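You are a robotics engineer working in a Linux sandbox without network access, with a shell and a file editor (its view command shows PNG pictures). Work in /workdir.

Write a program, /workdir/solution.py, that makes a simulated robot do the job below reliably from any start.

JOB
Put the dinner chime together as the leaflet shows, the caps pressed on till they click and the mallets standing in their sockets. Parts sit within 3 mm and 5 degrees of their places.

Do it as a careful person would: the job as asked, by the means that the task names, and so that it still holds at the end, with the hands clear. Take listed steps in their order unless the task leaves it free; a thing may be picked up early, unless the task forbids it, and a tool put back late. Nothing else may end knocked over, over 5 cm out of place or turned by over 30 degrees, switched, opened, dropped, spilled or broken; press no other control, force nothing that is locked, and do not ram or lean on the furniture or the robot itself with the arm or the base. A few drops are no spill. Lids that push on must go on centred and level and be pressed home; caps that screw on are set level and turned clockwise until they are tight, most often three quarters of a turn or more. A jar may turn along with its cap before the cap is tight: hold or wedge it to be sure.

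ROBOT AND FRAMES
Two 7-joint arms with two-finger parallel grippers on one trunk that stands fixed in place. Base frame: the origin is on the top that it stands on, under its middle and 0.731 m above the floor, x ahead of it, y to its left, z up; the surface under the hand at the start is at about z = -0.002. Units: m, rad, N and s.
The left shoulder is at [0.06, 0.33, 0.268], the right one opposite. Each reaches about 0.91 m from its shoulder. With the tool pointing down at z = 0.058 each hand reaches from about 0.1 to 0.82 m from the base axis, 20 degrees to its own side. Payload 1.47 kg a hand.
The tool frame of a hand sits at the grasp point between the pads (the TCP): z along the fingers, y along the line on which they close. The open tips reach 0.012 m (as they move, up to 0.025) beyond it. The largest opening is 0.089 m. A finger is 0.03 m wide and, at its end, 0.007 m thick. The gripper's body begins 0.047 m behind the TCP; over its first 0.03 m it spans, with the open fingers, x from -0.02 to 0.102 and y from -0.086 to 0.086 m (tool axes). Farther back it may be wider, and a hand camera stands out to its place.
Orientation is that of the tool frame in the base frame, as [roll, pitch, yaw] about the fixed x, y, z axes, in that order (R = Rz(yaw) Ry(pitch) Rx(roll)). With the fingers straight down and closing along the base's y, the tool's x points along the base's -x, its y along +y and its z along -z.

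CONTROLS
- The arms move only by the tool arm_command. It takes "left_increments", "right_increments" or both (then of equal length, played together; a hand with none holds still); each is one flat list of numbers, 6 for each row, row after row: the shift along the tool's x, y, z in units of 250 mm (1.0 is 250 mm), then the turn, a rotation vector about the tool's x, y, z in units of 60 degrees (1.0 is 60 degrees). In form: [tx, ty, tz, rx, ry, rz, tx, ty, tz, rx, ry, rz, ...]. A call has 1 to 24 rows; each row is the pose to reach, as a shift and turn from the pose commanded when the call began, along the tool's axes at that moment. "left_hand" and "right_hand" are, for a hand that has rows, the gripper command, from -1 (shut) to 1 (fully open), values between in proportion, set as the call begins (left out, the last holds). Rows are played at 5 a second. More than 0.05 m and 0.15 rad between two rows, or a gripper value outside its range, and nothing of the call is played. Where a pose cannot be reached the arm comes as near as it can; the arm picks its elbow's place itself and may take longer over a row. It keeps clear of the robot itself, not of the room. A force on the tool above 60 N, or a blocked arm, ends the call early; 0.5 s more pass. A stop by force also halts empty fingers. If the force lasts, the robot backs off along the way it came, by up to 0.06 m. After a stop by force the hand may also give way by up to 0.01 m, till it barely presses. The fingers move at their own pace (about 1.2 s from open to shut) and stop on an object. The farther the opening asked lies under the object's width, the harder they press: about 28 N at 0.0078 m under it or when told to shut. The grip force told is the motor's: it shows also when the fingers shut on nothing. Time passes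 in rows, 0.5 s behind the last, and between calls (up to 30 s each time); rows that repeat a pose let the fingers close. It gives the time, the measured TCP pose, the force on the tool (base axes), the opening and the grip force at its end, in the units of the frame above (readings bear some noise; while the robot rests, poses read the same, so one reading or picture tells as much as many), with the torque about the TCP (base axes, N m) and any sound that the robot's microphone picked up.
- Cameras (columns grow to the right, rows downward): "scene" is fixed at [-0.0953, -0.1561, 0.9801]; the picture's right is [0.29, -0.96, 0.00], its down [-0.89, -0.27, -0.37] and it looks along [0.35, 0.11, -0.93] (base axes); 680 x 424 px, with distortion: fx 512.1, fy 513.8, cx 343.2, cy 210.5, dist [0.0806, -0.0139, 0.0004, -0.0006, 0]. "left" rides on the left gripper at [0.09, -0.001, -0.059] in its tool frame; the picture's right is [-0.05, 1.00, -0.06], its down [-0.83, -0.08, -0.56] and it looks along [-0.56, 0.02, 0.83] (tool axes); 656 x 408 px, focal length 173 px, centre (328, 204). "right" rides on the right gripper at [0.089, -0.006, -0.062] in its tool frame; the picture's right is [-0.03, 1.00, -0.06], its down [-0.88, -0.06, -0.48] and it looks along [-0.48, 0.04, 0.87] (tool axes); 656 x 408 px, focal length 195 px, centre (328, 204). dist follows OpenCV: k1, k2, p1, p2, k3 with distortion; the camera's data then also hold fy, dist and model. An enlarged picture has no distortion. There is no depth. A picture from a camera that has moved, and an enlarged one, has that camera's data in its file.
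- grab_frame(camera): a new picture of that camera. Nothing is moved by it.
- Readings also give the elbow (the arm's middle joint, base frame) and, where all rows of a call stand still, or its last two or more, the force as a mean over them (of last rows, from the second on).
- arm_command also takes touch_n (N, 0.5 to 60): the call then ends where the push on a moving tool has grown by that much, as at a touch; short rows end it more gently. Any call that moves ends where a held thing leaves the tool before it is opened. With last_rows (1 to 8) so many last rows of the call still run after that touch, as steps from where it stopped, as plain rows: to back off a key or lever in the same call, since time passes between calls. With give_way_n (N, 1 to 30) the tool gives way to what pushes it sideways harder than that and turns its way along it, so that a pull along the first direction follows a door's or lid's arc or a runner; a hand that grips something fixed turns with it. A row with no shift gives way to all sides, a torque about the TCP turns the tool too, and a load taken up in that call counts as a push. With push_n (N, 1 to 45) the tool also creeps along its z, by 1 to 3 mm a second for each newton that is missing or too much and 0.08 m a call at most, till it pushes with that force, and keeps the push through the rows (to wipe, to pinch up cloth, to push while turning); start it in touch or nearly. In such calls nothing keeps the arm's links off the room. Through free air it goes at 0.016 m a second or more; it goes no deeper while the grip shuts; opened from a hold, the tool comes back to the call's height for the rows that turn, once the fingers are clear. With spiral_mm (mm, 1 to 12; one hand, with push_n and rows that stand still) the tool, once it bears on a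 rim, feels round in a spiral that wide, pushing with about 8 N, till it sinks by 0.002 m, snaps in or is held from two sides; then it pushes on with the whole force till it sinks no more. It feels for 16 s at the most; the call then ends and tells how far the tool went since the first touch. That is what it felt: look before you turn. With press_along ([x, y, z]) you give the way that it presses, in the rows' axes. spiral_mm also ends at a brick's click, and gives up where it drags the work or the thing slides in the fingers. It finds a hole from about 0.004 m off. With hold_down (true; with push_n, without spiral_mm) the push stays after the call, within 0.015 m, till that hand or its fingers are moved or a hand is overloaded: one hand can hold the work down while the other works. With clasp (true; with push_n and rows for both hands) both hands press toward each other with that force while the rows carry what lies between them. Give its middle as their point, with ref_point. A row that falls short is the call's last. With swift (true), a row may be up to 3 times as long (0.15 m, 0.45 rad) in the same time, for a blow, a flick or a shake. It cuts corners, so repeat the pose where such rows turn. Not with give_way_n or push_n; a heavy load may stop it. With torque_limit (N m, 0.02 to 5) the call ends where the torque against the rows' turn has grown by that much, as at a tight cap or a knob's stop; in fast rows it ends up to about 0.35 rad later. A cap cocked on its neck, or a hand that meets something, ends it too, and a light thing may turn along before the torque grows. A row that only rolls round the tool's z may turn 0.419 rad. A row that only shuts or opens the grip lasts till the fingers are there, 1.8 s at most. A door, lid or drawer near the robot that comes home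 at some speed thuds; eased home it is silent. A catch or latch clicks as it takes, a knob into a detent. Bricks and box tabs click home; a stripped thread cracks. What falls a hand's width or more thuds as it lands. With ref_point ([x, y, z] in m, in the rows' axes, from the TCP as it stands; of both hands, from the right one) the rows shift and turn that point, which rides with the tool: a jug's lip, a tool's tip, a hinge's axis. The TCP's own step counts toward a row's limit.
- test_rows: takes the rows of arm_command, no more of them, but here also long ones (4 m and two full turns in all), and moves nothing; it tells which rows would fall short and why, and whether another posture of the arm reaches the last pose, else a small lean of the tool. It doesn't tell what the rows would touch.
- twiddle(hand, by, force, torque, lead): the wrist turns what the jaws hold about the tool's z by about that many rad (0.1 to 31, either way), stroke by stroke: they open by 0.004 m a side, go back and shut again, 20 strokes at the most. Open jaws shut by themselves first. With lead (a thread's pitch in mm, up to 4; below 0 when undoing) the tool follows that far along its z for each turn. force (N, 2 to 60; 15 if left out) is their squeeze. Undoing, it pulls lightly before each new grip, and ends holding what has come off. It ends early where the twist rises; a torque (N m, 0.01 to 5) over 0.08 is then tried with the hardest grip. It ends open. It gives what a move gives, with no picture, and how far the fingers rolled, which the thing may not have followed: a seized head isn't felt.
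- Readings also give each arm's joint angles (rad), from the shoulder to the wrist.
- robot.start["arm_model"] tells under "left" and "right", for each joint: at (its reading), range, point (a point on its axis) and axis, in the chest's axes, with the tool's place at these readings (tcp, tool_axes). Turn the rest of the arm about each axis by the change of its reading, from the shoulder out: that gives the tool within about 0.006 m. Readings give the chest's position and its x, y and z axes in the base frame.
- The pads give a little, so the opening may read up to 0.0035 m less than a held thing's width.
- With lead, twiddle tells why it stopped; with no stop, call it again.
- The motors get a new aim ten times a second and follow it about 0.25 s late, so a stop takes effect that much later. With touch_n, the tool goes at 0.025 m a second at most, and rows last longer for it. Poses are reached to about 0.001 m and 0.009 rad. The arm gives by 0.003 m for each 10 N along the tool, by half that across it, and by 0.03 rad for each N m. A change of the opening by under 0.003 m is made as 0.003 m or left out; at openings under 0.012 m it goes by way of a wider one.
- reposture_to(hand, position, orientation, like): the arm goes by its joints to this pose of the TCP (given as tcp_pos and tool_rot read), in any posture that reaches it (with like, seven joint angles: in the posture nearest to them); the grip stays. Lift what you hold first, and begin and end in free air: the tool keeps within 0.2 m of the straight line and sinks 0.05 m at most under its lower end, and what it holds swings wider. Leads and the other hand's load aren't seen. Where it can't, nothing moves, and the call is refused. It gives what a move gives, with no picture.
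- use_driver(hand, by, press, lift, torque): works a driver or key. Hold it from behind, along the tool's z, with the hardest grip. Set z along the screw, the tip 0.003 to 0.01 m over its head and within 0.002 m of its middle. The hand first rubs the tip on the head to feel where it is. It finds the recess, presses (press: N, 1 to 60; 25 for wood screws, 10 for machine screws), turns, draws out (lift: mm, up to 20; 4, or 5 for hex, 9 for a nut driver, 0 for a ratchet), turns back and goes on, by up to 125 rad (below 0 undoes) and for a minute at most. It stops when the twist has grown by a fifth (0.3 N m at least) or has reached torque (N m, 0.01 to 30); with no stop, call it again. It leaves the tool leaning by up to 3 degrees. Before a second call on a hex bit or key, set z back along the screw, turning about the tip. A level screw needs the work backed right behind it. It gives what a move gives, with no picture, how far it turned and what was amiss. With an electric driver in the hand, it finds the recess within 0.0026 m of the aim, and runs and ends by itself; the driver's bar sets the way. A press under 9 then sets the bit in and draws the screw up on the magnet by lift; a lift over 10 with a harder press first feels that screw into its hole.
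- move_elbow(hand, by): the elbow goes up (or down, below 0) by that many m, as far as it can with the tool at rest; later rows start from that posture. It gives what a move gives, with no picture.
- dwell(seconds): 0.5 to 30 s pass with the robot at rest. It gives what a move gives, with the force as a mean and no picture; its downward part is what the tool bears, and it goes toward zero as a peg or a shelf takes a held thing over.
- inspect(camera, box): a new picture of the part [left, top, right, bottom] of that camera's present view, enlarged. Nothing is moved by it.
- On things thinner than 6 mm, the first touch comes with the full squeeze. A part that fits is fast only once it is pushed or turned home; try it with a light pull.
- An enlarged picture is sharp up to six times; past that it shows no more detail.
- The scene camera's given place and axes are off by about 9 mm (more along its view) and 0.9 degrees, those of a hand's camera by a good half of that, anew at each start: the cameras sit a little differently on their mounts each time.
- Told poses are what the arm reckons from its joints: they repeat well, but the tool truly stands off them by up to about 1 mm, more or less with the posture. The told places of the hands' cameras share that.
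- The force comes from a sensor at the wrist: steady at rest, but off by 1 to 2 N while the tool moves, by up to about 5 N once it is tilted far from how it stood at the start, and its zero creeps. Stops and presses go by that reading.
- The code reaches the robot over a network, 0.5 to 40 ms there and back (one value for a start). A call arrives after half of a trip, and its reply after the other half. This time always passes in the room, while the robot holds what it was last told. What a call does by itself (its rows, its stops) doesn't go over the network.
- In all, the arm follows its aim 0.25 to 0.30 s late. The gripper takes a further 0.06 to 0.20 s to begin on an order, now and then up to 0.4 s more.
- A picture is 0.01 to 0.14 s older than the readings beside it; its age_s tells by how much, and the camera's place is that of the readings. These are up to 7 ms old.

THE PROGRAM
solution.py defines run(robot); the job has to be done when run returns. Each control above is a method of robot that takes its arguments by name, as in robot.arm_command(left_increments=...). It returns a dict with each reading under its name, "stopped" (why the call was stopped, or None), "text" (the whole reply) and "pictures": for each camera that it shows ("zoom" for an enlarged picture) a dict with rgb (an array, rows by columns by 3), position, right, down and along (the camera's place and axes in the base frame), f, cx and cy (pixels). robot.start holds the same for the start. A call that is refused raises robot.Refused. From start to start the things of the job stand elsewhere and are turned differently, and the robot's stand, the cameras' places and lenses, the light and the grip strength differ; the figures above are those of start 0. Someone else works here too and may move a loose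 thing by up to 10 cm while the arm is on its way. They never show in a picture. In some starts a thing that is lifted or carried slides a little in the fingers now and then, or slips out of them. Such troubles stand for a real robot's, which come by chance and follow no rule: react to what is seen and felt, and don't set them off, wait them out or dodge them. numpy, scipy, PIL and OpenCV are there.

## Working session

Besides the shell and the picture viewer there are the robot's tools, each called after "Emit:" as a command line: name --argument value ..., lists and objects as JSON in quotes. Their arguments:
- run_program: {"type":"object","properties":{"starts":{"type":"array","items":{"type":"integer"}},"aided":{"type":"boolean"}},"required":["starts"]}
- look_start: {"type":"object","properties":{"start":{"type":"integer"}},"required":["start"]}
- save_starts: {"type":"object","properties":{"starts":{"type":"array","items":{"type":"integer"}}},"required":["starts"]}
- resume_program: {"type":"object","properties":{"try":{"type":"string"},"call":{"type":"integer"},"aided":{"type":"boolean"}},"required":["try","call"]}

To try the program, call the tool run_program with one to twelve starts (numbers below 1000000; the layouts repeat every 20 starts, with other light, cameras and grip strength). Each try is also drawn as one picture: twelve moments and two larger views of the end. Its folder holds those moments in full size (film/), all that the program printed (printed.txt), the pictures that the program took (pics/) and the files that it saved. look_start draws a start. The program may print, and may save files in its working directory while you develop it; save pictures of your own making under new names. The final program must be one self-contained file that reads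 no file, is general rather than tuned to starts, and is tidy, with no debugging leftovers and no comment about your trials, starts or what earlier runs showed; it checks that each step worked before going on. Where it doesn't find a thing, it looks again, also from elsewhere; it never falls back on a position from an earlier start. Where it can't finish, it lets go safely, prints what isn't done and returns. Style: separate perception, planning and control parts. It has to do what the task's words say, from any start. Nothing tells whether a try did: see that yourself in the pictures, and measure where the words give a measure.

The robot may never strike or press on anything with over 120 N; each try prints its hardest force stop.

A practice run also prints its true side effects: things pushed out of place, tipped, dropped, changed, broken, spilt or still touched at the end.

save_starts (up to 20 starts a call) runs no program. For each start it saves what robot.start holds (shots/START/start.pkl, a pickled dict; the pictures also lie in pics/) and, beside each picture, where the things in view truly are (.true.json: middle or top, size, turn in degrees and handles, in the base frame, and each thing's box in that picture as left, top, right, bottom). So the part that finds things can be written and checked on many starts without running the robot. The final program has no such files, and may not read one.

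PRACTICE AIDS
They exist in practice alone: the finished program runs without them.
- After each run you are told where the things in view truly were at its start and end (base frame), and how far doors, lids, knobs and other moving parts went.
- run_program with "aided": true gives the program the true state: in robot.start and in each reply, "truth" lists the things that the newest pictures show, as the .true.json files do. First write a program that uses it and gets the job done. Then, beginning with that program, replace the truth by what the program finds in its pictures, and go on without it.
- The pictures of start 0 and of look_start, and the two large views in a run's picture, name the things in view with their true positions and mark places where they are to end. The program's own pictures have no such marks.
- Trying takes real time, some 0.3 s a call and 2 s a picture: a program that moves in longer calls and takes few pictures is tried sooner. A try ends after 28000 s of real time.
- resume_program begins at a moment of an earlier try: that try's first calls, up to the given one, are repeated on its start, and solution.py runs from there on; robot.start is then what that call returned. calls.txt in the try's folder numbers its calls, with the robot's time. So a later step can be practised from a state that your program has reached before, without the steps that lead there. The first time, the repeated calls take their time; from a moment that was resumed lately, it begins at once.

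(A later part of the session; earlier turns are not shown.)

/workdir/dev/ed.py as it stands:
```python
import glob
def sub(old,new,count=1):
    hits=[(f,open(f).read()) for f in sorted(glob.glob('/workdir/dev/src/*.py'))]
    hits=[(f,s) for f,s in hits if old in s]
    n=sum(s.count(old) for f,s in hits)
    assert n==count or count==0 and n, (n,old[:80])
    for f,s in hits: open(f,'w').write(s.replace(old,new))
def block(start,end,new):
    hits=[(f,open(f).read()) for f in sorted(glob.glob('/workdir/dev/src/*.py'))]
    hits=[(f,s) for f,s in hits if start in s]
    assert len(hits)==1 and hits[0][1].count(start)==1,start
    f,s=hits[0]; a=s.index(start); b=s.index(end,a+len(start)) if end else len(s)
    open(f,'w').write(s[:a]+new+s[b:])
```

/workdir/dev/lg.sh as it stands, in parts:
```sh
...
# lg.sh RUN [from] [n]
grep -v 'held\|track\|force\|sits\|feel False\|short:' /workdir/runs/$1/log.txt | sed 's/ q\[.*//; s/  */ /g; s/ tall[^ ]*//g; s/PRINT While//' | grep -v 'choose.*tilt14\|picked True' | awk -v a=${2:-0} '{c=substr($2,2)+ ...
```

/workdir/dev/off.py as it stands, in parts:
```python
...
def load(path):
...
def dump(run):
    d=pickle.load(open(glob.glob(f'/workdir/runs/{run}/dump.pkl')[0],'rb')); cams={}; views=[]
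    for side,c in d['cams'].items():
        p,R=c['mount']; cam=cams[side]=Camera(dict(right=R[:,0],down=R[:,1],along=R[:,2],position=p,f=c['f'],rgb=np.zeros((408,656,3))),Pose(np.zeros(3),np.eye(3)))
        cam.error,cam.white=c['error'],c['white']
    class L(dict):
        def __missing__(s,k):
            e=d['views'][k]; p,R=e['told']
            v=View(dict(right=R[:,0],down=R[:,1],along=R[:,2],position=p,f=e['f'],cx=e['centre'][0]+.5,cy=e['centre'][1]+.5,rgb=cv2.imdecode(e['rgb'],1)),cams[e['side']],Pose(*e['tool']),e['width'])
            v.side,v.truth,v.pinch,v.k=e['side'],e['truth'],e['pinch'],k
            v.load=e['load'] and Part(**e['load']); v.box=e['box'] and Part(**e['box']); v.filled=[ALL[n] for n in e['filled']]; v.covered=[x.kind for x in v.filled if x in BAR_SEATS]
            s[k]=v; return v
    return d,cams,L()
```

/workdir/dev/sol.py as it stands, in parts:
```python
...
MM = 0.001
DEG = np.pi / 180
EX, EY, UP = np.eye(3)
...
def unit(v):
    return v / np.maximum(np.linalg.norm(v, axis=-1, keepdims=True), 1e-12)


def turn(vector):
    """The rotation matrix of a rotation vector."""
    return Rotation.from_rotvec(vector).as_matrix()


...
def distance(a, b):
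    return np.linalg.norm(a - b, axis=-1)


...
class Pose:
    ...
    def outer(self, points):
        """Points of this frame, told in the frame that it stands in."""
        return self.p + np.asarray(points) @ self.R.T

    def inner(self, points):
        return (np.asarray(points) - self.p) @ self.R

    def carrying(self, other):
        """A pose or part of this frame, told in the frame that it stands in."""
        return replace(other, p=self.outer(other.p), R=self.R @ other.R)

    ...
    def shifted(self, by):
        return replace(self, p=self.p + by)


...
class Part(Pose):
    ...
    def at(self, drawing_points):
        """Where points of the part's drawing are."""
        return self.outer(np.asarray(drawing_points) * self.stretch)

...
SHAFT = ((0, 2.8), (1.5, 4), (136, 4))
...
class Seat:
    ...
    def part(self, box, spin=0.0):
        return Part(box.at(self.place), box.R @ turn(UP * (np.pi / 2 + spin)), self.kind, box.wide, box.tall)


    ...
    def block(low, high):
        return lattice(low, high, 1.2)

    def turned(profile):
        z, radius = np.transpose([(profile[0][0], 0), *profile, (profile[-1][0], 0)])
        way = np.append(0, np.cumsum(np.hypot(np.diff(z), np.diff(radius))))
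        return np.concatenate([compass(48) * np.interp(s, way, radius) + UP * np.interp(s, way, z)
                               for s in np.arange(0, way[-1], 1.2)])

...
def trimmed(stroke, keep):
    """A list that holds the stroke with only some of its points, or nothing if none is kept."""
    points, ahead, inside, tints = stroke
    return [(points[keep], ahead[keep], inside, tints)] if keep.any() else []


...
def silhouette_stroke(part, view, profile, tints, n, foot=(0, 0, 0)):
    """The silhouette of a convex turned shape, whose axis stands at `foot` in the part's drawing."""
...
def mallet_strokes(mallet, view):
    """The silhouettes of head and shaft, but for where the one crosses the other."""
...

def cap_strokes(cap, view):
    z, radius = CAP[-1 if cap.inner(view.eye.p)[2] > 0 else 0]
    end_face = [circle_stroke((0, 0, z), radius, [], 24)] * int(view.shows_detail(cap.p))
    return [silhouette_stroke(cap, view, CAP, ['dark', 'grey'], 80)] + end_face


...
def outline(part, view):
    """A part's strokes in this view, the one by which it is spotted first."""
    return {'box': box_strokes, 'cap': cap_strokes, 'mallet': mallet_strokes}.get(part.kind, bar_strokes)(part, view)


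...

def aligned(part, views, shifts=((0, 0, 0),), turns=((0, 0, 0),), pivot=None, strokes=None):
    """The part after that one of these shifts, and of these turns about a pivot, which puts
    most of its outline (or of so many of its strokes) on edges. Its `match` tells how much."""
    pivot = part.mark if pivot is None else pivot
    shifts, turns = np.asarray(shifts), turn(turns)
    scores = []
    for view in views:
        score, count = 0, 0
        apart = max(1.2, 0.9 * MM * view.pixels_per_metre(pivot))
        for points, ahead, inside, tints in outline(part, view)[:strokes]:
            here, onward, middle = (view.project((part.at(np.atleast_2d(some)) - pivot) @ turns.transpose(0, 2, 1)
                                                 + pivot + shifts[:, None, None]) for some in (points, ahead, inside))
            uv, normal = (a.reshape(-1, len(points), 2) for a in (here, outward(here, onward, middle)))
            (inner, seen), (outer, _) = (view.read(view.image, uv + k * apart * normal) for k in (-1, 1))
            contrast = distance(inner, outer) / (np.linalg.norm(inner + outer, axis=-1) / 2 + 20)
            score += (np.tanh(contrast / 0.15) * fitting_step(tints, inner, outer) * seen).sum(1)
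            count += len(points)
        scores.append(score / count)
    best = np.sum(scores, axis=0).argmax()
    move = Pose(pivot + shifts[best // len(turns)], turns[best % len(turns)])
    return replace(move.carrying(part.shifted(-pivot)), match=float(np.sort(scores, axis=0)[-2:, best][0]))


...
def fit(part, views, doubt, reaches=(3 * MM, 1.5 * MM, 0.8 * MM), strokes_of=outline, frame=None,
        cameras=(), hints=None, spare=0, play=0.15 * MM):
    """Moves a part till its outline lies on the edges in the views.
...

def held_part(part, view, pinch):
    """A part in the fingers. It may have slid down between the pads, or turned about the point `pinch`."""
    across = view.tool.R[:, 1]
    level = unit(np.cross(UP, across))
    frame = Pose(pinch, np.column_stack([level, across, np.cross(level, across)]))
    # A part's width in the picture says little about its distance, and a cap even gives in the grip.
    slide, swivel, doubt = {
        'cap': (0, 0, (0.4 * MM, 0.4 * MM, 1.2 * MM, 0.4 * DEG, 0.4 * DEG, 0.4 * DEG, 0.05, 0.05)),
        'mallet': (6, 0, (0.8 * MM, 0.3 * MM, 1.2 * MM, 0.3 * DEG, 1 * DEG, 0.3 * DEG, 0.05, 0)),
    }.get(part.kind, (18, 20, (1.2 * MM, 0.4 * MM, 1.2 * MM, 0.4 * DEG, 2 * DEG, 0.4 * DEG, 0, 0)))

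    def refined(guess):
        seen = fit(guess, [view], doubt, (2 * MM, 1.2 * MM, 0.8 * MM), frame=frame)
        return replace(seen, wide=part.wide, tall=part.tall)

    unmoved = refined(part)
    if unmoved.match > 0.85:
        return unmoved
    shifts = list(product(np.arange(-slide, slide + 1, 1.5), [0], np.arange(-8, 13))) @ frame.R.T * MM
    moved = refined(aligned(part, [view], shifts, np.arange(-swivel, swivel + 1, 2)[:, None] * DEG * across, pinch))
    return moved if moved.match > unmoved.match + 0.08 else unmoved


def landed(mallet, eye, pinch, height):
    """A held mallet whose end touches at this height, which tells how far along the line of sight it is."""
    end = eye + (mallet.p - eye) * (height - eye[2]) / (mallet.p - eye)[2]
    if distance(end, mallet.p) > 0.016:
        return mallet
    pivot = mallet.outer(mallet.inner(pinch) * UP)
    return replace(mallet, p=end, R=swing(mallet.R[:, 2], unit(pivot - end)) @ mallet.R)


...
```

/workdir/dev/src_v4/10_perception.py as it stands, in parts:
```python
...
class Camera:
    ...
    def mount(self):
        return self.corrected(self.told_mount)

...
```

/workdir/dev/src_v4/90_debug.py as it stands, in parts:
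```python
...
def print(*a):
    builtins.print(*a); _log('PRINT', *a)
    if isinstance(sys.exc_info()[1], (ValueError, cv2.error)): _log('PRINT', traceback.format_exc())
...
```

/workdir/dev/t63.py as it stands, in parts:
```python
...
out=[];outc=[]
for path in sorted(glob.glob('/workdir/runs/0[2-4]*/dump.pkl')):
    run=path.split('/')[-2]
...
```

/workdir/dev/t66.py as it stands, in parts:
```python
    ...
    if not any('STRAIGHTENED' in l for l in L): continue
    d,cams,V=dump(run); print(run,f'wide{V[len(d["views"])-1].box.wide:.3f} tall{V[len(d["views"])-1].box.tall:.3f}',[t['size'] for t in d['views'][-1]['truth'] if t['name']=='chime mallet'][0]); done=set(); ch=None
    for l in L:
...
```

View /workdir/dev/a.png

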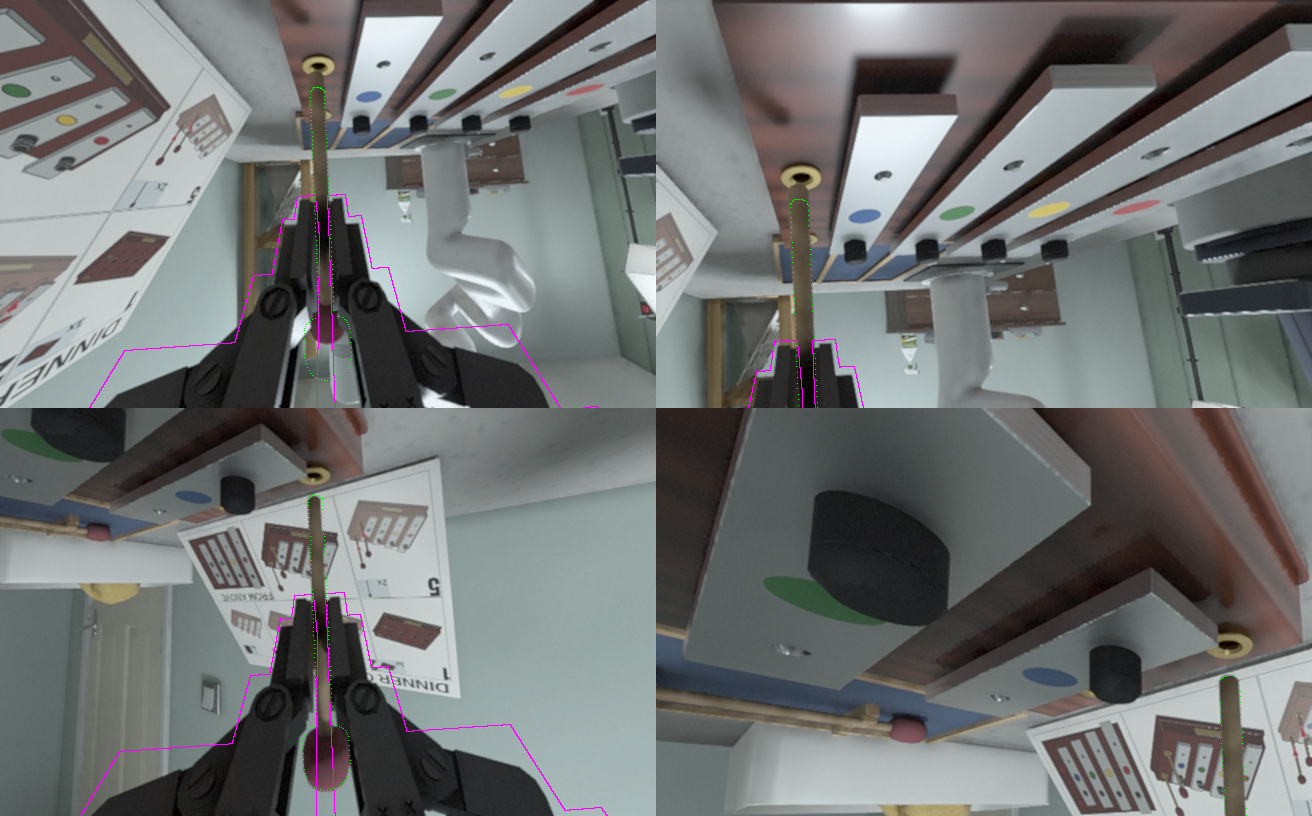

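```bash
cd /workdir/dev && cat > mkheld.py <<'E'
from off import *
out=[]
for path in sorted(glob.glob('/workdir/runs/0[2-4]*/dump.pkl')):
    run=path.split('/')[-2]
    ks=[int(l.split()[2][1:]) for l in open(path.replace('dump.pkl','log.txt')) if ' held mallet' in l]
    if not ks: continue
    d,cams,V=dump(run)
    for k in ks:
        e=d['views'][k]
        if not e['truth'] or d['views'][k-1]['load'] or e.get('pinch') is None: continue
        v=V[k]; p=v.tool.carrying(v.load); T=[t for t in v.truth if t['name']=='chime mallet']
        if T: out.append((run,k,v,min(T,key=lambda t:distance(p.at((0,0,80)),t['centre']))))
pickle.dump(out,open('held.pkl','wb')); print(len(out))
E
python mkheld.py; cat > e58.py <<'E'
from ed import *
sub('''def cap_strokes(cap, view):''','''def mallet_end_strokes(mallet, view):
    """The head and the shaft's end alone, as the shaft's sides look alike however far it has slid or turned."""
    end = silhouette_stroke(mallet, view, (*SHAFT[:-1], (9, SHAFT[-1][1])), [], 44)
    return mallet_strokes(mallet, view)[:1] + trimmed(end, end[0][:, 2] < 8)


def cap_strokes(cap, view):''')
sub("turns=((0, 0, 0),), pivot=None, strokes=None):","turns=((0, 0, 0),), pivot=None, strokes=None, strokes_of=outline):")
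sub("in outline(part, view)[:strokes]:","in strokes_of(part, view)[:strokes]:")
block("def held_part(","def landed(",'''def pad_frame(tool, pinch):
    """Axes at a pinched point: x level and z about up in the pads' plane, y across it."""
    across = tool.R[:, 1]
    level = unit(np.cross(across, UP))
    return Pose(pinch, np.column_stack([level, across, np.cross(level, across)]))


def held_part(part, view, pinch):
    """A part in the fingers. It may have slid down between the pads, or turned about the point `pinch`."""
    def refined(guess):
        seen = fit(guess, [view], doubt, (2 * MM, 1.2 * MM, 0.8 * MM), frame=frame)
        return replace(seen, wide=part.wide, tall=part.tall)

    def proof(seen):
        return aligned(seen, [view], strokes_of=strokes_of).match if part.kind == 'mallet' else seen.match

    frame, strokes_of = pad_frame(view.tool, pinch), mallet_end_strokes if part.kind == 'mallet' else outline
    # A part's width in the picture says little about its distance, and a cap even gives in the grip.
    slide, swivel, doubt = {
        'cap': (0, 0, (0.4 * MM, 0.4 * MM, 1.2 * MM, 0.4 * DEG, 0.4 * DEG, 0.4 * DEG, 0.05, 0.05)),
        'mallet': (3, 30, (0.8 * MM, 0.3 * MM, 1.2 * MM, 0.3 * DEG, 1 * DEG, 0.3 * DEG, 0.05, 0)),
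    }.get(part.kind, (18, 20, (1.2 * MM, 0.4 * MM, 1.2 * MM, 0.4 * DEG, 2 * DEG, 0.4 * DEG, 0, 0)))
    unmoved = refined(part)
    if proof(unmoved) > 0.85:
        return unmoved
    shifts = list(product(np.arange(-slide, slide + 1, 1.5), [0], np.arange(-12, 9))) @ frame.R.T * MM
    turns = np.arange(-swivel, swivel + 1, 2)[:, None] * DEG * frame.R[:, 1]
    moved = refined(aligned(part, [view], shifts, turns, pinch, strokes_of=strokes_of))
    return moved if proof(moved) > proof(unmoved) + 0.08 else unmoved


''')
E
python e58.py; cat > t68.py <<'E'
from off import *
import sol
np.set_printoptions(precision=1)
H=pickle.load(open('held.pkl','rb')); rng=np.random.default_rng(0); bad=0;n=0; E=[]
def desc(p,t): return (p.at((0,0,80))-t['centre'])*1000, np.degrees(np.arccos(p.R[2,2]))
for run,k,v,t in H:
    p=v.tool.carrying(v.load); pin=v.tool.outer(v.pinch); t0=time.time()
    r=held_part(p,v,pin); e,ti=desc(r,t); dt=time.time()-t0
    s=f"{run[4:]} v{k} ht{np.degrees(np.arcsin(v.tool.R[2,0])):.0f} m{r.match:.2f} pr{aligned(r,[v],strokes_of=mallet_end_strokes).match:.2f} e{np.linalg.norm(e):.1f} tilt{ti:.1f}/{t['tilt']} |"; show=np.linalg.norm(e)>2 or abs(ti-t['tilt'])>1.5 or t['tilt']>2
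    for j in range(4):
        a=rng.uniform(4,24)*rng.choice((-1,1))*(j>0); sl=rng.uniform(-2,8)*(j!=1)
        q=Pose(pin,turn(v.tool.R[:,1]*a*DEG)).carrying(p.shifted(-pin+p.R[:,2]*sl*MM)); r2=held_part(q,v,pin)
        x=distance(r2.p,r.p)*1000; E.append(x); s+=f' {a:.0f},{sl:.0f}:{x:.1f}'; show|=x>4
    if show: print(s)
print(np.percentile(E,(25,50,75,90)),dt)
E
python t68.py
```

```text
79
start8 v106 ht-50 m0.86 pr0.30 e0.9 tilt0.2/0 | 0,-2:17.1 -4,0:15.6 22,5:29.8 15,7:20.8
start8 v112 ht-50 m0.96 pr0.41 e8.6 tilt5.9/0 | 0,7:3.6 -5,0:2.1 -8,3:1.0 10,2:0.3
start1 v29 ht62 m0.82 pr0.94 e1.9 tilt4.8/4 | -0,5:1.6 -17,0:1.8 -12,8:2.1 18,5:2.2
start1 v37 ht-50 m0.99 pr0.26 e0.3 tilt0.3/0 | 0,-1:0.6 -18,0:30.5 -10,7:16.5 -23,2:37.3
start10 v97 ht-50 m1.00 pr0.42 e0.4 tilt0.4/0 | -0,4:2.4 -11,0:4.3 -22,4:0.6 -6,6:7.6
start10 v103 ht-50 m1.00 pr0.40 e0.6 tilt0.2/0 | -0,7:10.9 -5,0:1.5 7,6:12.3 -9,-1:9.6
start12 v97 ht62 m0.79 pr0.99 e1.1 tilt0.2/0 | 0,-1:0.5 -16,0:6.9 17,7:2.6 -11,-1:6.9
start12 v103 ht-58 m0.95 pr0.39 e0.6 tilt0.1/0 | 0,2:1.6 23,0:8.8 13,8:11.7 23,3:13.2
start9 v99 ht-50 m0.93 pr0.35 e0.8 tilt0.2/0 | -0,3:2.7 -20,0:1.2 19,7:11.2 6,5:8.8
start9 v105 ht-58 m0.97 pr0.41 e0.6 tilt0.1/0 | 0,-2:0.9 21,0:14.7 -23,8:8.5 -22,6:13.0
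start11 v109 ht-58 m0.97 pr0.40 e0.4 tilt0.6/0 | -0,6:11.2 -22,0:11.7 15,7:1.7 -5,5:7.1
start11 v115 ht-50 m0.99 pr0.41 e0.8 tilt0.4/0 | 0,5:3.3 -4,0:4.1 14,-1:2.2 21,-1:4.3
start13 v132 ht-50 m0.86 pr0.31 e0.5 tilt0.6/0 | -0,8:8.5 -15,0:19.4 -9,0:13.7 6,1:7.9
start13 v138 ht-58 m0.91 pr0.40 e0.9 tilt0.2/0 | 0,6:12.1 15,0:1.5 -12,4:3.5 23,2:4.3
start14 v99 ht-50 m0.97 pr0.32 e1.2 tilt0.6/0 | -0,6:5.5 7,0:12.3 22,6:36.3 -12,6:28.8
start14 v105 ht-58 m0.84 pr0.36 e0.9 tilt0.6/1 | -0,-1:1.0 -17,0:8.3 18,-1:30.8 21,-1:5.8
start15 v97 ht-40 m0.96 pr0.29 e0.3 tilt0.3/0 | -0,3:2.1 -24,0:14.1 10,7:14.9 -22,3:27.4
start15 v103 ht-58 m0.99 pr0.33 e0.6 tilt0.2/0 | 0,1:0.6 8,0:2.4 -20,8:9.5 23,5:24.5
start16 v102 ht-58 m1.00 pr0.40 e1.0 tilt0.4/0 | 0,-1:1.1 -17,0:25.9 7,7:11.8 -15,4:5.0
start16 v108 ht-58 m0.95 pr0.38 e0.9 tilt0.3/0 | 0,3:1.8 6,0:15.6 -15,6:5.7 -24,4:8.9
start18 v97 ht-50 m0.97 pr0.33 e1.5 tilt0.0/0 | 0,5:12.4 -8,0:13.2 16,-1:12.5 14,5:22.5
start18 v103 ht-50 m0.97 pr0.42 e8.8 tilt5.7/0 | 0,-1:2.5 -19,-0:1.5 12,3:0.2 22,6:32.9
start19 v97 ht-50 m0.95 pr0.33 e0.8 tilt0.2/0 | -0,-1:1.2 -5,0:11.4 17,-0:31.2 -17,1:6.1
start19 v103 ht-50 m0.84 pr0.27 e0.3 tilt0.2/0 | -0,3:2.6 -20,-0:17.1 -16,6:28.1 -14,8:25.9
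start7 v97 ht62 m0.77 pr0.63 e1.1 tilt0.4/0 | -0,6:5.3 14,0:5.4 16,7:12.5 5,6:2.3
start7 v103 ht-58 m0.90 pr0.38 e1.0 tilt0.2/0 | 0,8:2.9 -20,0:4.4 -12,-1:1.4 18,6:3.1
start105 v53 ht61 m0.96 pr0.90 e2.3 tilt0.2/0 | 0,6:1.6 -9,0:5.3 -12,-1:5.2 12,-2:0.9
start105 v59 ht62 m0.97 pr0.88 e1.4 tilt0.4/0 | -0,-1:0.4 18,0:2.1 -24,2:1.6 24,8:14.1
start104 v78 ht62 m0.84 pr0.91 e0.3 tilt0.2/0 | 0,7:0.1 14,0:8.4 18,6:0.9 -15,-1:0.6
start104 v84 ht-58 m0.99 pr0.42 e1.0 tilt0.1/0 | 0,3:1.2 -13,0:0.7 16,7:2.5 -18,6:9.0
start107 v104 ht-58 m0.82 pr0.31 e1.0 tilt0.2/0 | 0,-2:2.2 18,0:31.5 21,6:33.8 24,2:40.4
start107 v110 ht-58 m0.89 pr0.39 e0.6 tilt0.7/0 | -0,6:1.0 -13,0:18.9 -7,1:0.1 8,7:13.3
start108 v127 ht-58 m0.72 pr0.33 e18.8 tilt11.6/1 | -0,7:15.2 -6,0:5.2 11,5:10.8 -11,1:6.9
start108 v152 ht-57 m0.67 pr0.31 e17.6 tilt12.4/0 | -0,3:2.6 -4,-0:31.1 -22,4:57.1 8,4:29.9
start108 v177 ht-58 m0.78 pr0.25 e6.6 tilt0.1/4 | -0,5:44.4 17,0:46.0 5,4:9.4 -12,8:18.7
start108 v212 ht-50 m1.00 pr0.35 e0.6 tilt0.3/0 | -0,4:3.1 -18,-0:20.0 -10,7:12.2 11,0:12.7
start109 v122 ht-50 m0.90 pr0.30 e0.6 tilt0.2/0 | -0,3:1.6 9,-0:11.2 -4,-0:4.5 24,-1:32.3
start110 v112 ht-50 m0.97 pr0.33 e0.3 tilt0.1/0 | -0,7:10.9 -7,0:12.1 20,3:11.3 -20,5:9.6
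start110 v144 ht-50 m1.00 pr0.41 e1.4 tilt0.2/0 | 0,5:9.1 22,0:6.9 8,-1:6.0 13,2:4.1
start148 v16 ht-50 m0.95 pr0.37 e0.8 tilt0.2/0 | -0,-1:0.6 4,0:0.2 24,6:2.9 -7,4:5.5
start151 v118 ht-58 m0.97 pr0.41 e0.4 tilt0.1/0 | 0,8:0.1 15,0:2.5 -21,7:10.2 17,2:4.3
start151 v124 ht-50 m0.92 pr0.39 e1.0 tilt0.3/0 | 0,6:0.1 -7,0:2.1 -15,6:11.2 6,4:10.0
start153 v101 ht-58 m0.95 pr0.30 e0.7 tilt0.1/0 | -0,5:3.6 16,0:38.6 14,1:37.3 -9,5:11.3
start153 v107 ht-50 m0.94 pr0.37 e0.4 tilt0.4/0 | -0,8:14.5 -17,0:12.9 21,3:6.9 -9,-0:6.8
start154 v101 ht-58 m0.97 pr0.40 e0.7 tilt0.3/0 | 0,5:20.0 11,0:18.2 -15,2:9.4 7,7:13.1
start158 v110 ht-50 m0.95 pr0.33 e0.5 tilt0.4/0 | -0,4:3.3 -8,-0:10.0 19,2:0.2 10,1:10.4
start158 v116 ht-50 m0.96 pr0.41 e1.0 tilt0.4/0 | 0,3:12.2 11,0:10.2 18,2:11.4 16,4:13.4
start159 v118 ht-50 m0.85 pr0.32 e1.5 tilt0.9/2 | 0,3:3.1 -16,0:1.5 -12,8:23.9 13,6:22.4
start159 v129 ht-50 m0.91 pr0.31 e0.7 tilt0.4/0 | -0,7:6.4 9,-0:19.1 -14,8:22.8 -22,8:36.1
start161 v107 ht-50 m0.95 pr0.35 e0.3 tilt0.4/0 | -0,6:4.7 17,0:30.3 23,6:3.9 -14,-0:5.8
start161 v113 ht-40 m0.95 pr0.34 e0.7 tilt0.6/0 | -0,-1:0.6 4,0:9.6 -19,1:4.3 18,3:2.5
start180 v204 ht62 m0.79 pr0.81 e1.7 tilt0.3/0 | 0,6:0.8 9,-0:1.4 -8,3:1.7 -8,6:4.6
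start175 v132 ht-40 m0.89 pr0.39 e0.7 tilt0.1/0 | -0,3:2.1 -16,0:5.4 -7,5:19.2 -15,7:12.2
start175 v138 ht75 m0.92 pr0.98 e1.8 tilt0.3/0 | 0,1:0.0 -9,0:5.6 -9,1:5.6 17,4:0.6
start176 v138 ht-40 m0.90 pr0.39 e1.4 tilt0.6/0 | 0,-0:0.2 7,-0:22.8 6,-0:23.1 20,-2:24.2
start176 v144 ht-58 m0.96 pr0.37 e0.6 tilt0.6/0 | -0,0:0.1 -11,0:1.4 -10,2:5.4 12,4:6.3
start180 v145 ht-50 m0.82 pr0.31 e0.8 tilt0.4/0 | 0,-1:0.7 16,0:22.2 20,-1:31.9 6,1:42.4
start180 v161 ht-50 m1.00 pr0.38 e1.2 tilt0.3/0 | 0,7:7.4 -13,0:5.8 -14,1:7.4 22,1:38.3
start185 v172 ht62 m0.80 pr0.97 e2.2 tilt0.8/0 | -0,5:5.3 17,0:13.4 -16,5:6.5 -4,-0:5.5
start200 v105 ht62 m0.91 pr0.79 e0.5 tilt0.2/0 | 0,-1:0.3 -17,0:7.8 -7,2:2.9 22,6:1.0
start200 v111 ht-50 m0.97 pr0.31 e0.8 tilt0.5/0 | 0,-2:1.4 8,0:10.5 -19,3:24.3 8,6:12.6
start204 v119 ht62 m0.87 pr0.61 e0.2 tilt0.3/0 | 0,6:3.3 -13,0:0.8 -16,-0:10.9 10,2:4.8
start204 v132 ht-50 m0.90 pr0.34 e0.9 tilt0.3/0 | 0,6:0.5 -7,0:7.5 22,-2:22.3 -10,2:23.7
start205 v114 ht62 m0.82 pr0.79 e0.6 tilt0.3/0 | 0,6:2.2 -14,-0:7.7 -11,0:2.6 -10,2:3.1
start205 v120 ht62 m0.87 pr0.80 e0.7 tilt0.2/0 | -0,8:1.2 -5,-0:8.0 -5,0:8.0 16,6:1.8
start206 v110 ht-50 m0.93 pr0.33 e1.0 tilt0.6/0 | 0,5:43.7 -14,-0:22.0 -6,7:5.7 22,3:37.0
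start206 v116 ht-40 m0.91 pr0.26 e0.5 tilt0.3/0 | 0,3:2.5 -21,0:3.4 -9,2:15.9 24,2:7.1
start207 v109 ht-58 m0.93 pr0.43 e0.8 tilt0.9/1 | -0,5:3.3 -12,0:1.2 8,-0:13.3 15,4:7.4
start207 v115 ht-58 m0.93 pr0.41 e0.9 tilt0.8/0 | -0,6:13.7 -14,0:9.3 -18,7:5.3 20,-1:5.4
start209 v103 ht-50 m0.94 pr0.41 e1.2 tilt0.5/1 | 0,1:0.3 12,-0:10.6 19,-1:12.9 14,2:7.6
start209 v109 ht-50 m0.81 pr0.37 e7.3 tilt20.8/17 | -0,5:18.8 -15,0:18.7 -12,2:23.5 8,6:16.5
start210 v101 ht-50 m1.00 pr0.41 e0.9 tilt0.2/0 | -0,6:9.9 21,-0:8.1 19,1:8.3 -19,6:2.2
start212 v100 ht62 m0.88 pr0.85 e0.3 tilt0.4/0 | 0,2:1.0 19,0:6.3 8,-2:0.7 6,-0:0.4
start212 v106 ht-58 m0.97 pr0.29 e0.9 tilt0.4/0 | 0,7:7.4 -9,0:13.8 -12,2:17.4 13,1:19.4
[ 2.1  6.4 13.1 24.3] 0.11728405952453613
```

```bash
cd /workdir/dev && cat > t69.py <<'E'
from off import *
import sol
np.set_printoptions(precision=1)
H=pickle.load(open('held.pkl','rb')); rng=np.random.default_rng(0); E=[];G=[];P=[]
def desc(p,t): return (p.at((0,0,80))-t['centre'])*1000, np.degrees(np.arccos(p.R[2,2]))
def held(part,view,pinch,margin=.1):
    frame=pad_frame(view.tool,pinch); bare=copy(view); bare.open=np.ones_like(view.open)
    doubt=(0.8 * MM, 0.3 * MM, 1.2 * MM, 0.3 * DEG, 1 * DEG, 0.3 * DEG, 0.05, 0)
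    def refined(g): return replace(fit(g, [view], doubt, (2 * MM, 1.2 * MM, 0.8 * MM), frame=frame),wide=part.wide,tall=part.tall)
    def search(p,slides,sw): return aligned(p,[bare],np.outer(slides,p.R[:,2])*MM,np.outer(sw,frame.R[:,1])*DEG,pinch,strokes_of=mallet_end_strokes)
    un=refined(part)
    near=search(un,np.arange(-1.5,1.6,.5),np.arange(-2,2.1,.5))
    far=un
    for s,a in ((np.arange(-12,8.1,1),np.arange(-30,31,1)),(np.arange(-1.5,1.6,.5),np.arange(-2,2.1,.5))):
        far=search(far,s,a); far=far.shifted(far.R@(far.inner(pinch)*(1,1,0))-un.R@(un.inner(pinch)*(1,1,0)))
    return (refined(far) if far.match>near.match+margin else un),far.match-near.match,near.match
for run,k,v,t in H:
    p=v.tool.carrying(v.load); pin=v.tool.outer(v.pinch)
    r,g,nm=held(p,v,pin); e,ti=desc(r,t); P.append(nm)
    if g>.03 or t['tilt']>2: print(f"{run[4:]} v{k} gain{g:.2f} near{nm:.2f} e{np.linalg.norm(e):.1f} tilt{ti:.1f}/{t['tilt']}")
    if t['tilt']<2:
      for j in range(3):
        a=rng.uniform(5,24)*rng.choice((-1,1))*(j>0); sl=rng.uniform(-2,8)*(j!=1)
        q=Pose(pin,turn(v.tool.R[:,1]*a*DEG)).carrying(p.shifted(-pin+p.R[:,2]*sl*MM)); r2,g2,_=held(q,v,pin)
        E.append(distance(r2.p,r.p)*1000); G.append(g2)
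E=np.reshape(E,(-1,3)); print(np.percentile(E,(25,50,75,90,97),axis=0).T,np.percentile(np.reshape(G,(-1,3))[:,1:],(5,25,50))*100,np.percentile(P,(0,5,50))*100)
E
python t69.py
```

```text
start8 v112 gain0.03 near0.75 e0.9 tilt0.3/0
start1 v29 gain0.05 near0.93 e2.3 tilt2.7/4
start11 v115 gain0.03 near0.81 e0.8 tilt0.4/0
start13 v132 gain0.03 near0.55 e0.5 tilt0.6/0
start14 v99 gain0.03 near0.56 e1.2 tilt0.6/0
start18 v97 gain0.07 near0.60 e1.5 tilt0.0/0
start18 v103 gain0.04 near0.64 e0.9 tilt0.2/0
start19 v97 gain0.05 near0.62 e0.8 tilt0.2/0
start19 v103 gain0.05 near0.59 e0.3 tilt0.2/0
start107 v104 gain0.05 near0.68 e1.0 tilt0.2/0
start107 v110 gain0.04 near0.75 e0.6 tilt0.7/0
start108 v127 gain0.15 near0.34 e3.9 tilt13.7/1
start108 v152 gain0.05 near0.39 e9.9 tilt0.2/0
start108 v177 gain0.03 near0.44 e6.6 tilt0.1/4
start108 v212 gain0.04 near0.35 e0.6 tilt0.3/0
start148 v16 gain0.06 near0.83 e0.8 tilt0.2/0
start159 v118 gain0.08 near0.60 e1.5 tilt0.9/2
start161 v107 gain0.06 near0.61 e0.3 tilt0.4/0
start175 v132 gain0.03 near0.92 e0.7 tilt0.1/0
start180 v145 gain0.07 near0.61 e0.8 tilt0.4/0
start200 v111 gain0.10 near0.34 e4.9 tilt23.6/0
start206 v116 gain0.06 near0.79 e0.5 tilt0.3/0
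start209 v109 gain0.19 near0.39 e6.2 tilt16.9/17
start210 v101 gain0.05 near0.74 e0.9 tilt0.2/0
start210 v107 gain0.04 near0.75 e0.3 tilt0.2/0
[[ 0.6  1.8  5.2  9.1 15.6]
 [ 1.7  4.6  9.3 14.8 25.2]
 [ 2.4  6.3 13.2 22.  29.2]] [ 1.6 16.8 32.6] [33.6 38.9 74.2]
```

```bash
cd /workdir/dev && cp src_v4/10_perception.py src/10_perception.py && cat > t70.py <<'E'
from off import *
np.set_printoptions(precision=1)
d,cams,V=dump('044_start209')
v=V[115]; z=.1189   # load as believed at the landing; tool brought down to the touch
tool=v.tool.shifted(UP*(z-v.tool.p[2])); m=tool.carrying(v.load); eye,pin=tool.outer([v.camera.mount.p,v.pinch])
t=min((t for t in v.truth if t['name']=='chime mallet'),key=lambda t:distance(v.tool.p,t['centre'])); c=np.array(t['centre'])+tool.p-v.tool.p
ax=unit((pin-eye)*(1,1,0))*np.sin(t['tilt']*DEG)+UP*np.cos(t['tilt']*DEG); true_end=c-ax*.0715
print('true end',true_end*1000,'believed',m.p*1000,'box z',v.box.p[2]*1000,'pinch off axis',m.inner(pin)*1000,'eye',eye*1000)
for h in (2,0):
    H=v.box.at((0,0,h))[2]; end=eye+(m.p-eye)*(H-eye[2])/(m.p-eye)[2]
    for piv in (m.outer(m.inner(pin)*UP),pin):
        print(h,end*1000,f'shift{distance(end,m.p)*1000:.0f} tilt{np.degrees(np.arccos(unit(piv-end)[2])):.1f} len{distance(piv,end)*1000:.0f}')
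E
python t70.py
```

```text
true end [372.6 -70.9  34.7] believed [372.4 -45.1  21.1] box z 33.48477884070894 pinch off axis [-5.4  0.2 91.7] eye [ 376.1 -162.6   85.7]
2 [373.2 -70.9  35.3] shift30 tilt18.7 len82
2 [373.2 -70.9  35.3] shift30 tilt15.0 len80
0 [373.1 -67.6  33.5] shift26 tilt16.1 len83
0 [373.1 -67.6  33.5] shift26 tilt12.4 len81
```

```bash
cd /workdir/dev && python - <<'E'
from ed import *
sub("if distance(end, mallet.p) > 0.016:","if distance(end, mallet.p) > 0.045:")
sub("    pivot = mallet.outer(mallet.inner(pinch) * UP)\n","    pivot = (pinch + mallet.outer(mallet.inner(pinch) * UP)) / 2\n")
E
python resume.py 044_start209 434
```

```text
266880 ['the blue bar', 'the cap of the blue bar', 'the cap of the green bar', 'the cap of the red bar', 'the cap of the yellow bar', 'the first mallet', 'the green bar', 'the red bar', 'the yellow bar']
```

Emit:
resume_program --try "044_start209" --call 434 --aided true

```text
start 209: the program ran to its end; ended at 2358 s after 1113 calls; force stops 0; side effects: chime mallet1 was dropped, not set down; picture: runs/045_start209/film.png
truly, at the start (base frame, m): chime box middle [0.275, -0.032, 0.026], turned 3.0 degrees; red spot tone bar middle [0.271, 0.21, 0.011], turned 93.0 degrees; yellow spot tone bar middle [0.289, 0.336, 0.011], turned 101.0 degrees; green spot tone bar middle [0.286, 0.161, 0.011], turned 88.0 degrees; blue spot tone bar middle [0.282, 0.279, 0.011], turned 91.0 degrees; chime mallet middle [0.327, -0.296, 0.014], turned -89.0 degrees; chime mallet middle [0.328, -0.349, 0.014], turned -89.0 degrees; bar cap middle [0.343, -0.191, 0.002], turned -81.0 degrees; bar cap middle [0.198, -0.327, 0.002], turned -130.0 degrees; bar cap middle [0.353, -0.233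, 0.007], turned 12.0 degrees; bar cap middle [0.387, -0.217, 0.007], turned 60.0 degrees; leaflet middle [0.555, -0.082, 0.122], turned -87.0 degrees; mallet tray middle [0.333, -0.296, 0.005], turned -89.0 degrees; yellow t-shirt middle [0.472, -0.504, 0.028], its own corners (two of the hem, then the upper outer ends) [[0.463, -0.431, 0.0], [0.475, -0.498, 0.0], [0.384, -0.556, 0.0], [0.54, -0.449, 0.0]], the middle of its top edge [0.456, -0.584, 0.003], 21% lying open; clothes basket middle [0.463, -0.502, 0.034], turned -176.0 degrees; bar tray middle [0.289, 0.239, 0.001], turned -92.0 degrees
truly, at the end (base frame, m): chime box middle [0.275, -0.032, 0.026], turned 3.0 degrees; red spot tone bar middle [0.188, -0.036, 0.043], turned -177.0 degrees; yellow spot tone bar middle [0.238, -0.034, 0.043], turned 3.0 degrees; green spot tone bar middle [0.288, -0.032, 0.043], turned -177.0 degrees; blue spot tone bar middle [0.339, -0.028, 0.043], turned -177.0 degrees; chime mallet middle [0.337, 0.133, 0.01], turned 10.0 degrees; chime mallet middle [0.371, 0.031, 0.079], turned -105.0 degrees; bar cap middle [0.337, 0.007, 0.055], turned -68.0 degrees; bar cap middle [0.185, 0.014, 0.055], turned -78.0 degrees; bar cap middle [0.236, 0.011, 0.055], turned 45.0 degrees; bar cap middle [0.286, 0.009, 0.055], turned 93.0 degrees; mallet tray middle [0.333, -0.296, 0.005], turned -89.0 degrees; yellow t-shirt middle [0.472, -0.504, 0.028], its own corners (two of the hem, then the upper outer ends) [[0.463, -0.431, 0.0], [0.475, -0.498, 0.0], [0.384, -0.556, 0.0], [0.54, -0.449, 0.0]], the middle of its top edge [0.456, -0.584, 0.003], 21% lying open; clothes basket middle [0.463, -0.502, 0.034], turned -176.0 degrees; bar tray middle [0.289, 0.239, 0.001], turned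 -92.0 degrees
in reach.
While fitting the second mallet: the left arm finds no pose in reach.
While fitting the second mallet: the left arm finds no pose in reach.
While fitting the second mallet: the left arm finds no pose in reach.
While fitting the second mallet: the left arm finds no pose in reach.
While fitting the second mallet: the left arm finds no pose in reach.
While fitting the second mallet: the left arm finds no pose in reach.
While fitting the second mallet: the left arm finds no pose in reach.
While fitting the second mallet: the left arm finds no pose in reach.
While fitting the second mallet: the left arm finds no pose in reach.
While fitting the second mallet: the left arm finds no pose in reach.
While fitting the second mallet: the left arm finds no pose in reach.
While fitting the second mallet: the left arm finds no pose in reach.
While fitting the second mallet: the left arm finds no pose in reach.
While fitting the second mallet: the left arm finds no pose in reach.
While fitting the second mallet: the left arm finds no pose in reach.
While fitting the second mallet: it does not get into its seat.
While fitting the second mallet: the left arm finds no pose in reach.
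While fitting the second mallet: the left arm finds no pose in reach.
While fitting the second mallet: the left arm finds no pose in reach.
While fitting the second mallet: the left arm finds no pose in reach.
While fitting the second mallet: the left arm finds no pose in reach.
While fitting the second mallet: the left arm finds no pose in reach.
While fitting the second mallet: the left arm finds no pose in reach.
While fitting the second mallet: the left arm finds no pose in reach.
While fitting the second mallet: the left arm finds no pose in reach.
While fitting the second mallet: the left arm finds no pose in reach.
While fitting the second mallet: the left arm finds no pose in reach.
While fitting the second mallet: the left arm finds no pose in reach.
While fitting the second mallet: the left arm finds no pose in reach.
While fitting the second mallet: the left arm finds no pose in reach.
While fitting the second mallet: the left arm finds no pose in reach.
While fitting the second mallet: the left arm finds no pose in reach.
While fitting the second mallet: it does not get into its seat.
Stopping: fitting the second mallet has failed 8 times.
Not done: the second mallet is not in its place; the first mallet leans a little in its socket.
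clock 2358 calls 1547 views 281 cpu 167
```

```bash
cd /workdir/dev && grep -v 'sits True [^m]\|track True\|choose' ../runs/045_start209/log.txt | sed 's/ q\[.*//; s/  */ /g; s/ tall[^ ]*//g' | cut -c1-150 | head -30
```

```text
 717.0 c447 v2 sits True mallet m0.88 at[368.2 31.6 7.2] err[-0.4 -0.2 0.2] tilt2.3/2 off [0. 0. 0.8]
 735.3 c459 v5 sits True mallet m0.82 at[368.4 31.4 6.7] err[ 0.2 -0. -0.4] tilt2.0/2 off [ 0. -0. 0.2]
 745.5 c463 v5 reply None {'heard': 'thud'}
 746.8 c465 v6 PRINT While straightening the first mallet: it has slipped out of the fingers.
 756.2 c471 v7 feel False of-40.0 z151.5 w51.2 F[-0.3 0. 1. ]
 767.4 c478 v7 STRAIGHTENED
 777.8 c486 v10 ROUND [ 200. -360. 0.] []
 785.8 c493 v13 ROUND [ 360. -360. 0.] []
 796.8 c501 v16 ROUND [ 200. -120. 0.] []
 804.9 c508 v19 ROUND [ 360. -120. 0.] []
 817.4 c517 v22 ROUND [200. 120. 0.] ['mallet m0.99 at[379. 196.5 15.1] err[-0.2 0.3 0.7] tilt93.5/93
 827.1 c525 v25 examine mallet m0.95 at[379.3 195.9 13.1] err[ 0.2 0.2 -0.7] tilt93.0/93
 827.1 c525 v25 tight 1.0
 843.0 c530 v25 feel False of-53.4 z70.6 w13.3 F[ 0.7 -0.8 0.9]
 843.0 c531 v26 hover True mallet m0.97 at[378.9 195.9 13.1] err[-0.1 0.2 -0.7] tilt93.0/93
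 847.2 c532 v26 feel True of-40.0 z37.9 w13.3 F[ 0.9 -0.6 1.1]
 848.4 c533 v26 PRINT While fitting the second mallet: the fingers did not get round it.
 856.4 c540 v29 examine mallet m0.96 at[379. 196. 14.1] err[0. 0.5 0.3] tilt93.1/93
 856.4 c540 v29 tight 1.2
 869.0 c545 v29 feel False of-55.7 z68.4 w17.2 F[ 1.4 -0.8 0.6]
 869.0 c546 v30 hover True mallet m0.96 at[378.7 195.5 14.1] err[-0.2 -0. 0.3] tilt93.1/93
 873.6 c547 v30 feel True of-40.0 z35.3 w17.2 F[1.5 0.6 2.3]
 874.8 c548 v30 PRINT While fitting the second mallet: the fingers did not get round it.
 883.7 c556 v33 examine mallet m0.95 at[378.9 196. 13.5] err[-0.1 0.4 -0.4] tilt93.1/93
 883.7 c556 v33 tight 3.6
 894.9 c560 v33 feel False of-54.8 z69.1 w13.3 F[ 0.6 -0.9 0.7]
 894.9 c561 v34 hover True mallet m0.97 at[379.1 195.7 13.5] err[ 0.1 0. -0.4] tilt93.1/93
 899.4 c562 v34 feel True of-40.0 z35.8 w13.3 F[ 1. -1.2 0.5]
 900.6 c563 v34 PRINT While fitting the second mallet: the fingers did not get round it.
 908.6 c570 v37 examine mallet m0.95 at[378.9 196.1 13.7] err[-0.1 0.6 -0.1] tilt93.1/93
```

```bash
cd /workdir/dev && ls && wc -l src/*.py && cat build.sh && cat lg.sh && ls /workdir | head -30
```

```text
a.png
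b.png
ba0.pkl
ba0.py
build.sh
buildh.sh
buildh2.sh
cal0.pkl
cal1.pkl
cal2.pkl
cal3.pkl
cal4.pkl
cal5.pkl
cal6.pkl
cal7.pkl
cal8.pkl
cal9.pkl
e1.py
e20.py
e21.py
e22.py
e23.py
e24.py
e25.py
e26.py
e27.py
e28.py
e29.py
e30.py
e31.py
e32.py
e33.py
e34.py
e35.py
e36.py
e37.py
e38.py
e39.py
e40.py
e41.py
e42.py
e43.py
e44.py
e45.py
e46.py
e47.py
e48.py
e49.py
e50.py
e51.py
e52.py
e53.py
e54.py
e55.py
e56.py
e57.py
e58.py
ed.py
end.py
flip.py
geo.py
harness.py
harness2.py
held.pkl
leaf.pkl
lg.sh
lib0.py
lint.py
m0.png
m1.png
m2.png
m3.png
m4.png
meas.py
mkheld.py
mont.py
o_left0.png
o_left4.png
o_right0.png
o_right4.png
off.py
rep.py
resume.py
sol.py
src
src_v1
src_v2
src_v3
src_v4
stand.pkl
t1.py
t2.py
t20.py
t21.py
t22.py
t23.py
t24.py
t25.py
t26.py
t27.py
t28.py
t29.py
t3.py
t30.py
t31.py
t32.py
t33.py
t34.py
t35.py
t36.py
t37.py
t38.py
t39.py
t4.py
t40.py
t41.py
t42.py
t43.py
t44.py
t45.py
t46.py
t47.py
t48.py
t49.py
t5.py
t50.py
t51.py
t52.py
t53.py
t54.py
t55.py
t56.py
t57.py
t58.py
t59.py
t6.py
t60.py
t61.py
t62.py
t63.py
t64.py
t65.py
t66.py
t67.py
t68.py
t69.py
t7.py
t70.py
t8.py
x1.py
   239 src/00_head.py
   638 src/10_perception.py
    94 src/20_obstacles.py
   497 src/30_planning.py
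   727 src/40_control.py
    87 src/90_debug.py
  2282 total
#!/bin/sh
# build.sh [final]
cd /workdir/dev
if [ "$1" = final ]; then cat src/[0-8]*.py > ../solution.py; else cat src/*.py > ../solution.py; fi
python -m py_compile ../solution.py && wc -l ../solution.py; rm -rf ../__pycache__
#!/bin/sh
# lg.sh RUN [from] [n]
grep -v 'held\|track\|force\|sits\|feel False\|short:' /workdir/runs/$1/log.txt | sed 's/ q\[.*//; s/  */ /g; s/ tall[^ ]*//g; s/PRINT While//' | grep -v 'choose.*tilt14\|picked True' | awk -v a=${2:-0} '{c=substr($2,2)+0; if (c>=a) {$1=""; print}}' | cut -c1-${4:-140} | head -${3:-50}
dev
pics
runs
shots
solution.py
start0
```

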